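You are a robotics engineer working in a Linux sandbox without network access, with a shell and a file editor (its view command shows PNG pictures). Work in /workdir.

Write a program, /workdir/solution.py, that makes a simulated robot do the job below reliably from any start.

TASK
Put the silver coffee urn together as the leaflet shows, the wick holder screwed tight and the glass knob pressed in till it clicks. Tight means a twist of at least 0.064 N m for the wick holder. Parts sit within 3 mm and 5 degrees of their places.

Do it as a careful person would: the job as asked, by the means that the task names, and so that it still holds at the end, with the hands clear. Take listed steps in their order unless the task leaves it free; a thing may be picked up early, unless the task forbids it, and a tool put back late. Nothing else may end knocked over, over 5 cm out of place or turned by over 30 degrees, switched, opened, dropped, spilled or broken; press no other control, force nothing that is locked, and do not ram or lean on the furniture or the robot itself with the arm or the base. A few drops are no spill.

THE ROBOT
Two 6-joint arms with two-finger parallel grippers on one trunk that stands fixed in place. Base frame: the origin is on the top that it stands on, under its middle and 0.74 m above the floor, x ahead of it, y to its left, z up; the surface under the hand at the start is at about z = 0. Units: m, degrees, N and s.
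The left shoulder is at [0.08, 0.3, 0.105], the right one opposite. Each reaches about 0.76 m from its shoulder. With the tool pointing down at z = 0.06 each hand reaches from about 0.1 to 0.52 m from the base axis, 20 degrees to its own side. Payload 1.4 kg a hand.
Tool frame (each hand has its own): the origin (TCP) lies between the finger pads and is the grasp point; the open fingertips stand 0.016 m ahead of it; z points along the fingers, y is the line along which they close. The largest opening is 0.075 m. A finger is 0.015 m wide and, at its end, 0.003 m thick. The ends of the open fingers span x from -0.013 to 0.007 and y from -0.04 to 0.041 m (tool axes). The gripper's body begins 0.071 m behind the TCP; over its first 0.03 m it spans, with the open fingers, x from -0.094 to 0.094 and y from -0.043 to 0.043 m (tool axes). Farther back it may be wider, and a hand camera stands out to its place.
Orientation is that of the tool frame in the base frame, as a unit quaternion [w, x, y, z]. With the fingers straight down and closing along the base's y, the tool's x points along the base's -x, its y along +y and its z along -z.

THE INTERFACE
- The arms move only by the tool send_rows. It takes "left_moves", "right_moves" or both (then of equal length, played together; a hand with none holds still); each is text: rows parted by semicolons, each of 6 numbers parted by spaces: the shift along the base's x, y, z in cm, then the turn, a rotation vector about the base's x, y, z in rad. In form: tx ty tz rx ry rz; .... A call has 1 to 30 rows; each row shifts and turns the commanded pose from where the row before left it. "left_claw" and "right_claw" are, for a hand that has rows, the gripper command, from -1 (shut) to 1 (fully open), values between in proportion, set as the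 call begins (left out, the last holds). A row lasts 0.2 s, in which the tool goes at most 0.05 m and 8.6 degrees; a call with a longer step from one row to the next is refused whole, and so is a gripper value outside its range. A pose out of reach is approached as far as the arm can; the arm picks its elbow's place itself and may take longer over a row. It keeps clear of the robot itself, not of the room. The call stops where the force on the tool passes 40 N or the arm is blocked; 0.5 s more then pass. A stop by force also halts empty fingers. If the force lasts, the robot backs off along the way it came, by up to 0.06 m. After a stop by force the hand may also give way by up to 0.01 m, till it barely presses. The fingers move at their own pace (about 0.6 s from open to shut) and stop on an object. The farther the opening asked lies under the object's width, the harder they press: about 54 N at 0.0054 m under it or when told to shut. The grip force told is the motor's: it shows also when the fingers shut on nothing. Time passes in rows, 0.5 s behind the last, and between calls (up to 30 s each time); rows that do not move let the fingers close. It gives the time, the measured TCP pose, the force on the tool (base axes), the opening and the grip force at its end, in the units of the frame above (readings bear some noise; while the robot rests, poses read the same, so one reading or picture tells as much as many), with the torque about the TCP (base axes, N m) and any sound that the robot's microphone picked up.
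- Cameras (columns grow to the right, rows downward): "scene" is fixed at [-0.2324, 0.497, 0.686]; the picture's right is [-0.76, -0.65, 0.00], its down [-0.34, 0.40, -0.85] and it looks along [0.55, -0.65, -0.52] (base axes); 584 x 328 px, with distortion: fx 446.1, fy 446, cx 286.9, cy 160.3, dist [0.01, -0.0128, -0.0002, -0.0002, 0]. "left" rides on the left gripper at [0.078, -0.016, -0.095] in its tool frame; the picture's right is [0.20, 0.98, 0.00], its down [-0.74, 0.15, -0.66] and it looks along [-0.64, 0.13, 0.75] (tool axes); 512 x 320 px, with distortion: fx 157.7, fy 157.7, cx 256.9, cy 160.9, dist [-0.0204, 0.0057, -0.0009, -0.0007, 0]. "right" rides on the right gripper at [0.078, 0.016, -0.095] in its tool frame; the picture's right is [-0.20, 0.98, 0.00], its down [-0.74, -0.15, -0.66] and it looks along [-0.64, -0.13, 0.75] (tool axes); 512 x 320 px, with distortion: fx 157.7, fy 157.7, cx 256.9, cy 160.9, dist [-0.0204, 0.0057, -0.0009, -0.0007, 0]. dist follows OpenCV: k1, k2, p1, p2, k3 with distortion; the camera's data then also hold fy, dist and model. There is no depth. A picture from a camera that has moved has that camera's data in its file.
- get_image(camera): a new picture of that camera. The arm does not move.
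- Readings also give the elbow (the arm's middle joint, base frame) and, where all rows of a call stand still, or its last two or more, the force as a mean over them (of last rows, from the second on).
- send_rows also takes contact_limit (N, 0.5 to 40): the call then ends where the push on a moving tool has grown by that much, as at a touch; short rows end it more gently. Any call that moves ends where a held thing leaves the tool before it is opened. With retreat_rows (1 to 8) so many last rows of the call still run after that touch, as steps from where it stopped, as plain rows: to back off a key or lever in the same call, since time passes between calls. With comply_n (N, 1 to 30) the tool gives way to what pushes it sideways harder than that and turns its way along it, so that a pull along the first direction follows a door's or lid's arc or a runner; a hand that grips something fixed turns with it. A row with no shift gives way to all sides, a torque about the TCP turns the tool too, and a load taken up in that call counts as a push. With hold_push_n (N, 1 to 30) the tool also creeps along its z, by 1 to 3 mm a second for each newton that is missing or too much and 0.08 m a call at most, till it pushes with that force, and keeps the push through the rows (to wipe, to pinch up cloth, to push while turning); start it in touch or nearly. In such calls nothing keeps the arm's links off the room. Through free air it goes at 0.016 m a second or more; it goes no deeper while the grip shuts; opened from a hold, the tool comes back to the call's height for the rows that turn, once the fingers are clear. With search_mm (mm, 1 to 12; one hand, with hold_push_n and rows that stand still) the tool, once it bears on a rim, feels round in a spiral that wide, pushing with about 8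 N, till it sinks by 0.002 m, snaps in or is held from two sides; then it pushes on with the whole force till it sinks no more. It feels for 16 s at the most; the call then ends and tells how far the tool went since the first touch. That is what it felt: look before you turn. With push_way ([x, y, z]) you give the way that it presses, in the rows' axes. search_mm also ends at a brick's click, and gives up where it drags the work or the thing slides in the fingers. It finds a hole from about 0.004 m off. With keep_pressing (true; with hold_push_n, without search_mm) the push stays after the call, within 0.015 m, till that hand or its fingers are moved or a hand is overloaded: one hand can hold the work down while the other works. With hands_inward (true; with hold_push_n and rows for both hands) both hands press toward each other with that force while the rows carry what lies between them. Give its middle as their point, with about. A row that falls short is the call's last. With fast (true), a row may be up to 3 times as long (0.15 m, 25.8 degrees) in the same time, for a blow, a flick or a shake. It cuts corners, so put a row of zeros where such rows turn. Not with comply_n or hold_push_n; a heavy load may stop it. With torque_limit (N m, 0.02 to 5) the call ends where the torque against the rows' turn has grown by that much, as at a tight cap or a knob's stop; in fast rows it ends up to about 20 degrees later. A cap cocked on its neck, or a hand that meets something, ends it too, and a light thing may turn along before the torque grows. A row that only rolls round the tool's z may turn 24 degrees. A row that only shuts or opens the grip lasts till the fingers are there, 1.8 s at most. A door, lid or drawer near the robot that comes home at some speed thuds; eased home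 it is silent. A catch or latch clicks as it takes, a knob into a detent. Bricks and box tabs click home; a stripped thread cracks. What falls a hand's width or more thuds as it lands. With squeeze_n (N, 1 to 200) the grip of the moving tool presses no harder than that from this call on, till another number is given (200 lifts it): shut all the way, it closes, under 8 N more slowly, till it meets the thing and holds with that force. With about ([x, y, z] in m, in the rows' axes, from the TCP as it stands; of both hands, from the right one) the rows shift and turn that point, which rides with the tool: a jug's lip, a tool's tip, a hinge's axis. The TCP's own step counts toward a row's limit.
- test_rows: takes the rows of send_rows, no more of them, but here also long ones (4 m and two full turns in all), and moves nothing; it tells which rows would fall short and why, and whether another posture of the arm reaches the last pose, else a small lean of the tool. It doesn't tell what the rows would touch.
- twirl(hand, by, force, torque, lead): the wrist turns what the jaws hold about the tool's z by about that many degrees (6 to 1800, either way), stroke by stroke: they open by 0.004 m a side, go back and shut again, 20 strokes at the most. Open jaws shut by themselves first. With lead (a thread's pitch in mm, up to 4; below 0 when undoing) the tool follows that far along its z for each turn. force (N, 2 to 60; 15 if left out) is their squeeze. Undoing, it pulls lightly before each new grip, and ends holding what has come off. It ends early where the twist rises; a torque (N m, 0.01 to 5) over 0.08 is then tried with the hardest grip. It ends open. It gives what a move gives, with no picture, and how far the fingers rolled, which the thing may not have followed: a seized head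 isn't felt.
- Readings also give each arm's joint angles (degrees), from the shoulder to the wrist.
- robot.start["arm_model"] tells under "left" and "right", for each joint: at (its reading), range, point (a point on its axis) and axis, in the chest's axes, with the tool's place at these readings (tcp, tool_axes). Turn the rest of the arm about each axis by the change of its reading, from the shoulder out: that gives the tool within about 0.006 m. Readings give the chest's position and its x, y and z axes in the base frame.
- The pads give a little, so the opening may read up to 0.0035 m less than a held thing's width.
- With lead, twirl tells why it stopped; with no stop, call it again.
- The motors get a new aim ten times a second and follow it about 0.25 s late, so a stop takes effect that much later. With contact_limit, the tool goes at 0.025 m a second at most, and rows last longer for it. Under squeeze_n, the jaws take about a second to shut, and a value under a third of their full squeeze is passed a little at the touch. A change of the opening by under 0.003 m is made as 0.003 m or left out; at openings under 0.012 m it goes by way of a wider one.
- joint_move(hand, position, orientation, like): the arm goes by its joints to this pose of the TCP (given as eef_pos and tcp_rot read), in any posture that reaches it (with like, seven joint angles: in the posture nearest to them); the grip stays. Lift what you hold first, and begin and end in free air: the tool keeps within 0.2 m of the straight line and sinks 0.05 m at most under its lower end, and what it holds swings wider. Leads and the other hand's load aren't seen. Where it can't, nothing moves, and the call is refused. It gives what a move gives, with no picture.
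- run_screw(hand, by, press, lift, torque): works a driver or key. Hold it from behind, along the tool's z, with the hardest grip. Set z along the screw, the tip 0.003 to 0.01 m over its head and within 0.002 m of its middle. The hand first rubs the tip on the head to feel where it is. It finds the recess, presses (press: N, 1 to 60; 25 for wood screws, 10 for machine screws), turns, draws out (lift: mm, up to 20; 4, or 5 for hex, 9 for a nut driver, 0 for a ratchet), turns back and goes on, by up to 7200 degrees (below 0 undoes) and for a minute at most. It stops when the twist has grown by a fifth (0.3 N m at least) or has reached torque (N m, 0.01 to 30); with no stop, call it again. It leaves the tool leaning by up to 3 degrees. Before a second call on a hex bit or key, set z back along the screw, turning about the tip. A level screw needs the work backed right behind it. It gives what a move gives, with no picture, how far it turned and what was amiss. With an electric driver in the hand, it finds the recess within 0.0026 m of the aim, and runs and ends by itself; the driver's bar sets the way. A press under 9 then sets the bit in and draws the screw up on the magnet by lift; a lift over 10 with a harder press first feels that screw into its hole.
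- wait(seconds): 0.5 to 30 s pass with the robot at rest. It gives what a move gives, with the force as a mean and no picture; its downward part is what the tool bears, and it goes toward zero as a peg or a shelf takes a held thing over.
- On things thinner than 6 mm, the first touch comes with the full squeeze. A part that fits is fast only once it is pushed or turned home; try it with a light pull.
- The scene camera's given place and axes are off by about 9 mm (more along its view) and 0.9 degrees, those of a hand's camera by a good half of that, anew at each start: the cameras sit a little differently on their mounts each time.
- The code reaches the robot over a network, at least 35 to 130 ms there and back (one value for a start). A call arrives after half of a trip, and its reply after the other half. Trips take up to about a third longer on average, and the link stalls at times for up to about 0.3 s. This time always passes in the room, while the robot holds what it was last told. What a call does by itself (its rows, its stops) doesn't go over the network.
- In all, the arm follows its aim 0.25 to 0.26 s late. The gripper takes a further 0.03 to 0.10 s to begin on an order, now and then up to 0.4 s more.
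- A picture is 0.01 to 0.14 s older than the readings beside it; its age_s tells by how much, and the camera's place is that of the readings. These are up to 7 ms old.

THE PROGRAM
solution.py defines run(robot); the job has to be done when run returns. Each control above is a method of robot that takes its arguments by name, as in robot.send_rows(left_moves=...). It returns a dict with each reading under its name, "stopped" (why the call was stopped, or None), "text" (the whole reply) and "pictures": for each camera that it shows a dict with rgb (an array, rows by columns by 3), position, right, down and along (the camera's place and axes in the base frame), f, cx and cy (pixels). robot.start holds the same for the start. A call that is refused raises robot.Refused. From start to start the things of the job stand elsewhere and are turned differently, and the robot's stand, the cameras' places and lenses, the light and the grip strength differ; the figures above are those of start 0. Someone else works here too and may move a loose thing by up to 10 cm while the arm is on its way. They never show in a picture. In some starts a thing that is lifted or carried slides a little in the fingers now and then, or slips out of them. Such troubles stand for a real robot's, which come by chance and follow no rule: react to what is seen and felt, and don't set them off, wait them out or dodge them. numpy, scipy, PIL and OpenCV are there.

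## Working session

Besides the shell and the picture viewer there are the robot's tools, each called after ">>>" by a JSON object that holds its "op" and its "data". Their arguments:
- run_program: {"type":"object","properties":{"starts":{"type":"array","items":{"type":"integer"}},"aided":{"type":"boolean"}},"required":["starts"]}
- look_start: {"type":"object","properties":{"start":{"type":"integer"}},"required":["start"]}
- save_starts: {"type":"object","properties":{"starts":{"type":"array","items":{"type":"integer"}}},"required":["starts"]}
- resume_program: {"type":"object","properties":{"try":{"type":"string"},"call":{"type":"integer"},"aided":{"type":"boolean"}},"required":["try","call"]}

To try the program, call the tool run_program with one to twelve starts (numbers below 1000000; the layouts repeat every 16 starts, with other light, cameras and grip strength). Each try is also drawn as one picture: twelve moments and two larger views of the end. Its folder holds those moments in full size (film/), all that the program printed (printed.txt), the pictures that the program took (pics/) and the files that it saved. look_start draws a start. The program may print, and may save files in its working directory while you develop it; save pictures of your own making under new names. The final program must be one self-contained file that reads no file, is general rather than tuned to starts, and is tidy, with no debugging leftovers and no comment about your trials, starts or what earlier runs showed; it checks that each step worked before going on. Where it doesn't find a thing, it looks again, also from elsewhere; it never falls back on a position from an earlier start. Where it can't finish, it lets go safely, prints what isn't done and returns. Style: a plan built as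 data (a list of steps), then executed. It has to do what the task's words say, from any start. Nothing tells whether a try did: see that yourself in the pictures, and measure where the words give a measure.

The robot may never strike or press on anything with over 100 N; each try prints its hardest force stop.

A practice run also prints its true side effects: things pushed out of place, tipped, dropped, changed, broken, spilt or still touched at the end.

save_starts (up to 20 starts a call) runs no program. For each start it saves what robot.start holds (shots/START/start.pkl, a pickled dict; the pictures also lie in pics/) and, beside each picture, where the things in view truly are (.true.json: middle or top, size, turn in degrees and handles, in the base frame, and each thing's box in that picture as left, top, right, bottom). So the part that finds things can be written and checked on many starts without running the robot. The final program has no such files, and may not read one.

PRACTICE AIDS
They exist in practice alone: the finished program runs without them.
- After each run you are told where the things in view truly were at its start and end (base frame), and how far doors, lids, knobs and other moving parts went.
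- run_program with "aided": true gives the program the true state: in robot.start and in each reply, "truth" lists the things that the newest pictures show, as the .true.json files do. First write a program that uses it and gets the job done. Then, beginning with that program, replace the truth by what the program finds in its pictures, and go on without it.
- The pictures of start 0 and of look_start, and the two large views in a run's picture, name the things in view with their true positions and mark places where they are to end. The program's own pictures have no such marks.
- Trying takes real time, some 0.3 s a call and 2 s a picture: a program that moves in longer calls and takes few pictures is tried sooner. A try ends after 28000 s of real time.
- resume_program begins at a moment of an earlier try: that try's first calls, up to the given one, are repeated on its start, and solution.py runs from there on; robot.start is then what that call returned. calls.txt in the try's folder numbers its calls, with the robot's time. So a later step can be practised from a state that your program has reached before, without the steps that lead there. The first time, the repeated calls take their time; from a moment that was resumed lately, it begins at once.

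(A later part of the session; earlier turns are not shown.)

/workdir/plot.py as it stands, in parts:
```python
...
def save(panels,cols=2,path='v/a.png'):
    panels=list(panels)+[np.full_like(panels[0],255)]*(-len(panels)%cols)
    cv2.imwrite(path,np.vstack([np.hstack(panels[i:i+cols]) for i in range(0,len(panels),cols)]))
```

View /workdir/v/b.png

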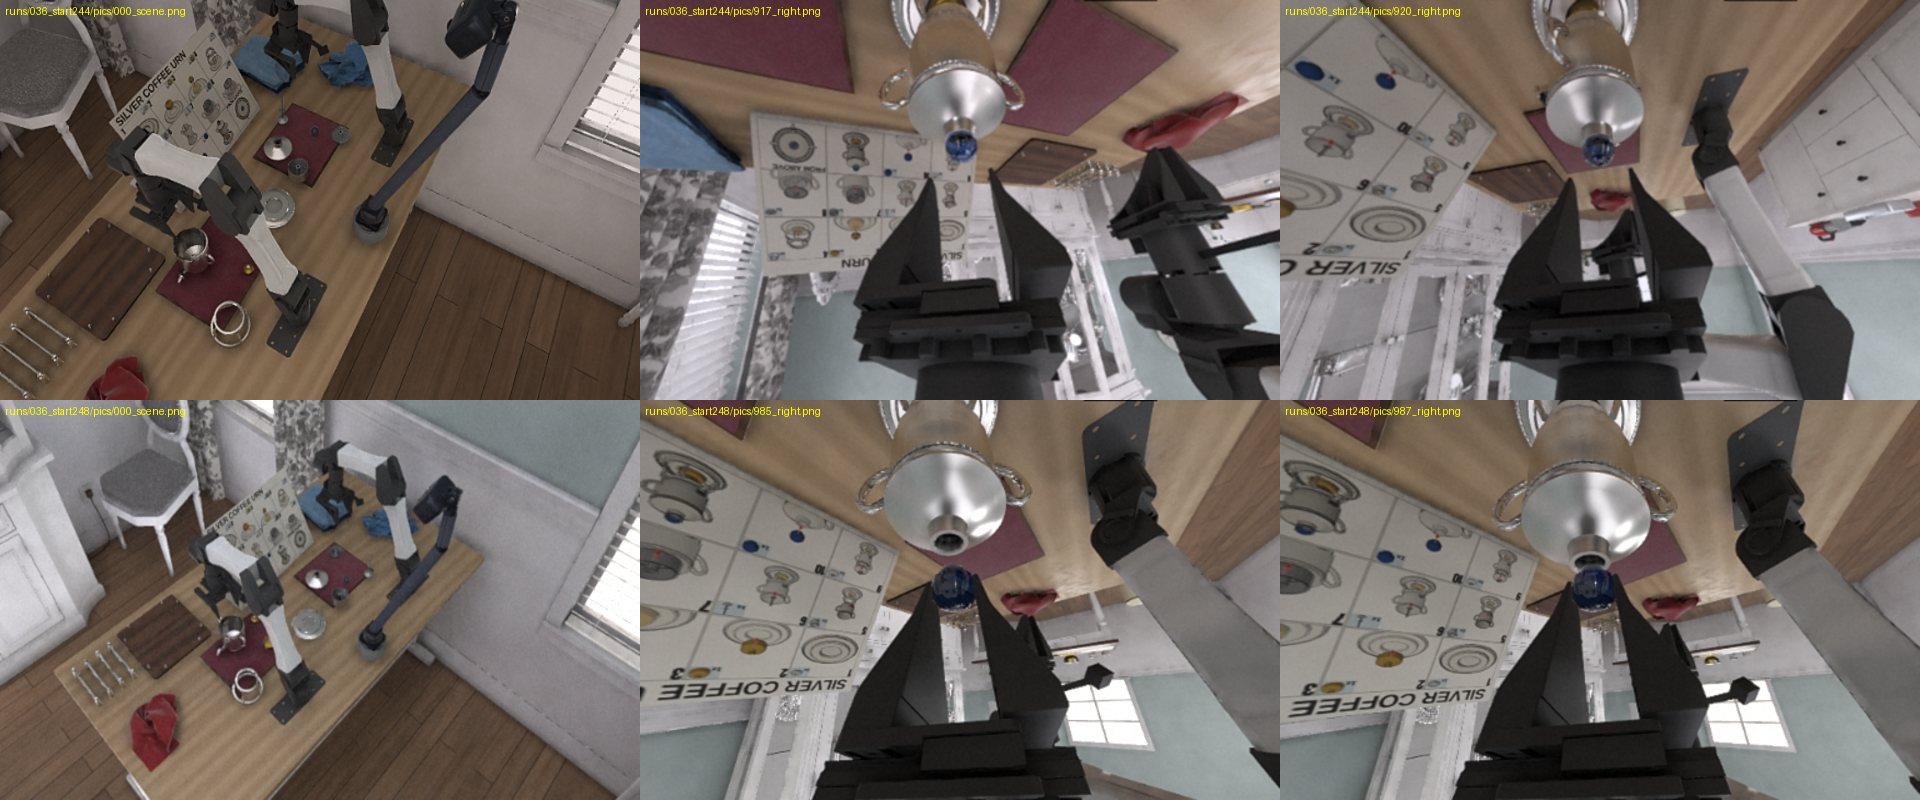

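```bash
cd /workdir && python3 - <<'E'
import glob,os
from PIL import Image, ImageDraw
g=sorted(glob.glob('runs/036_start248/pics/*.png'),key=lambda f:int(os.path.basename(f).split('_')[0]))[-3:]
print(g)
M=Image.new('RGB',(640*3,400))
for c,f in enumerate(g):
    im=Image.open(f).convert('RGB').resize((640,400))
    ImageDraw.Draw(im).text((5,5),f,fill=(255,255,0))
    M.paste(im,(c*640,0))
M.save('v/c.png')
E
cmp solution.py runs/036_start248/solution.py && echo "same as tried"
```

```text
['runs/036_start248/pics/1005_right.png', 'runs/036_start248/pics/1023_right.png', 'runs/036_start248/pics/1026_right.png']
same as tried
```

View /workdir/v/c.png

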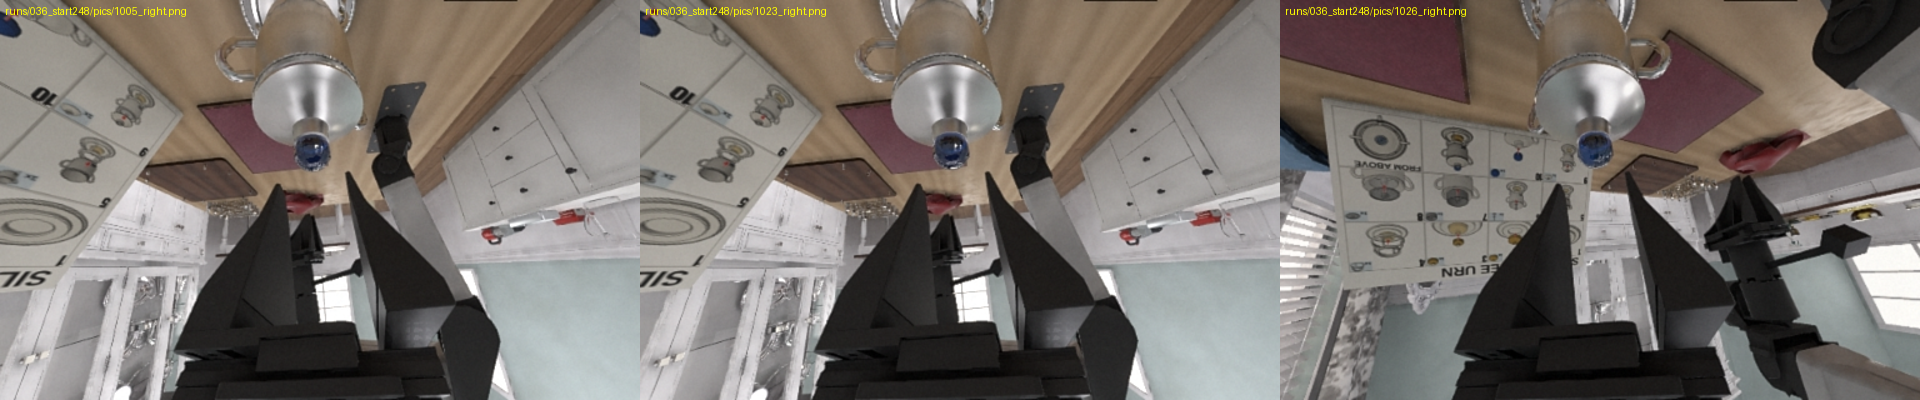

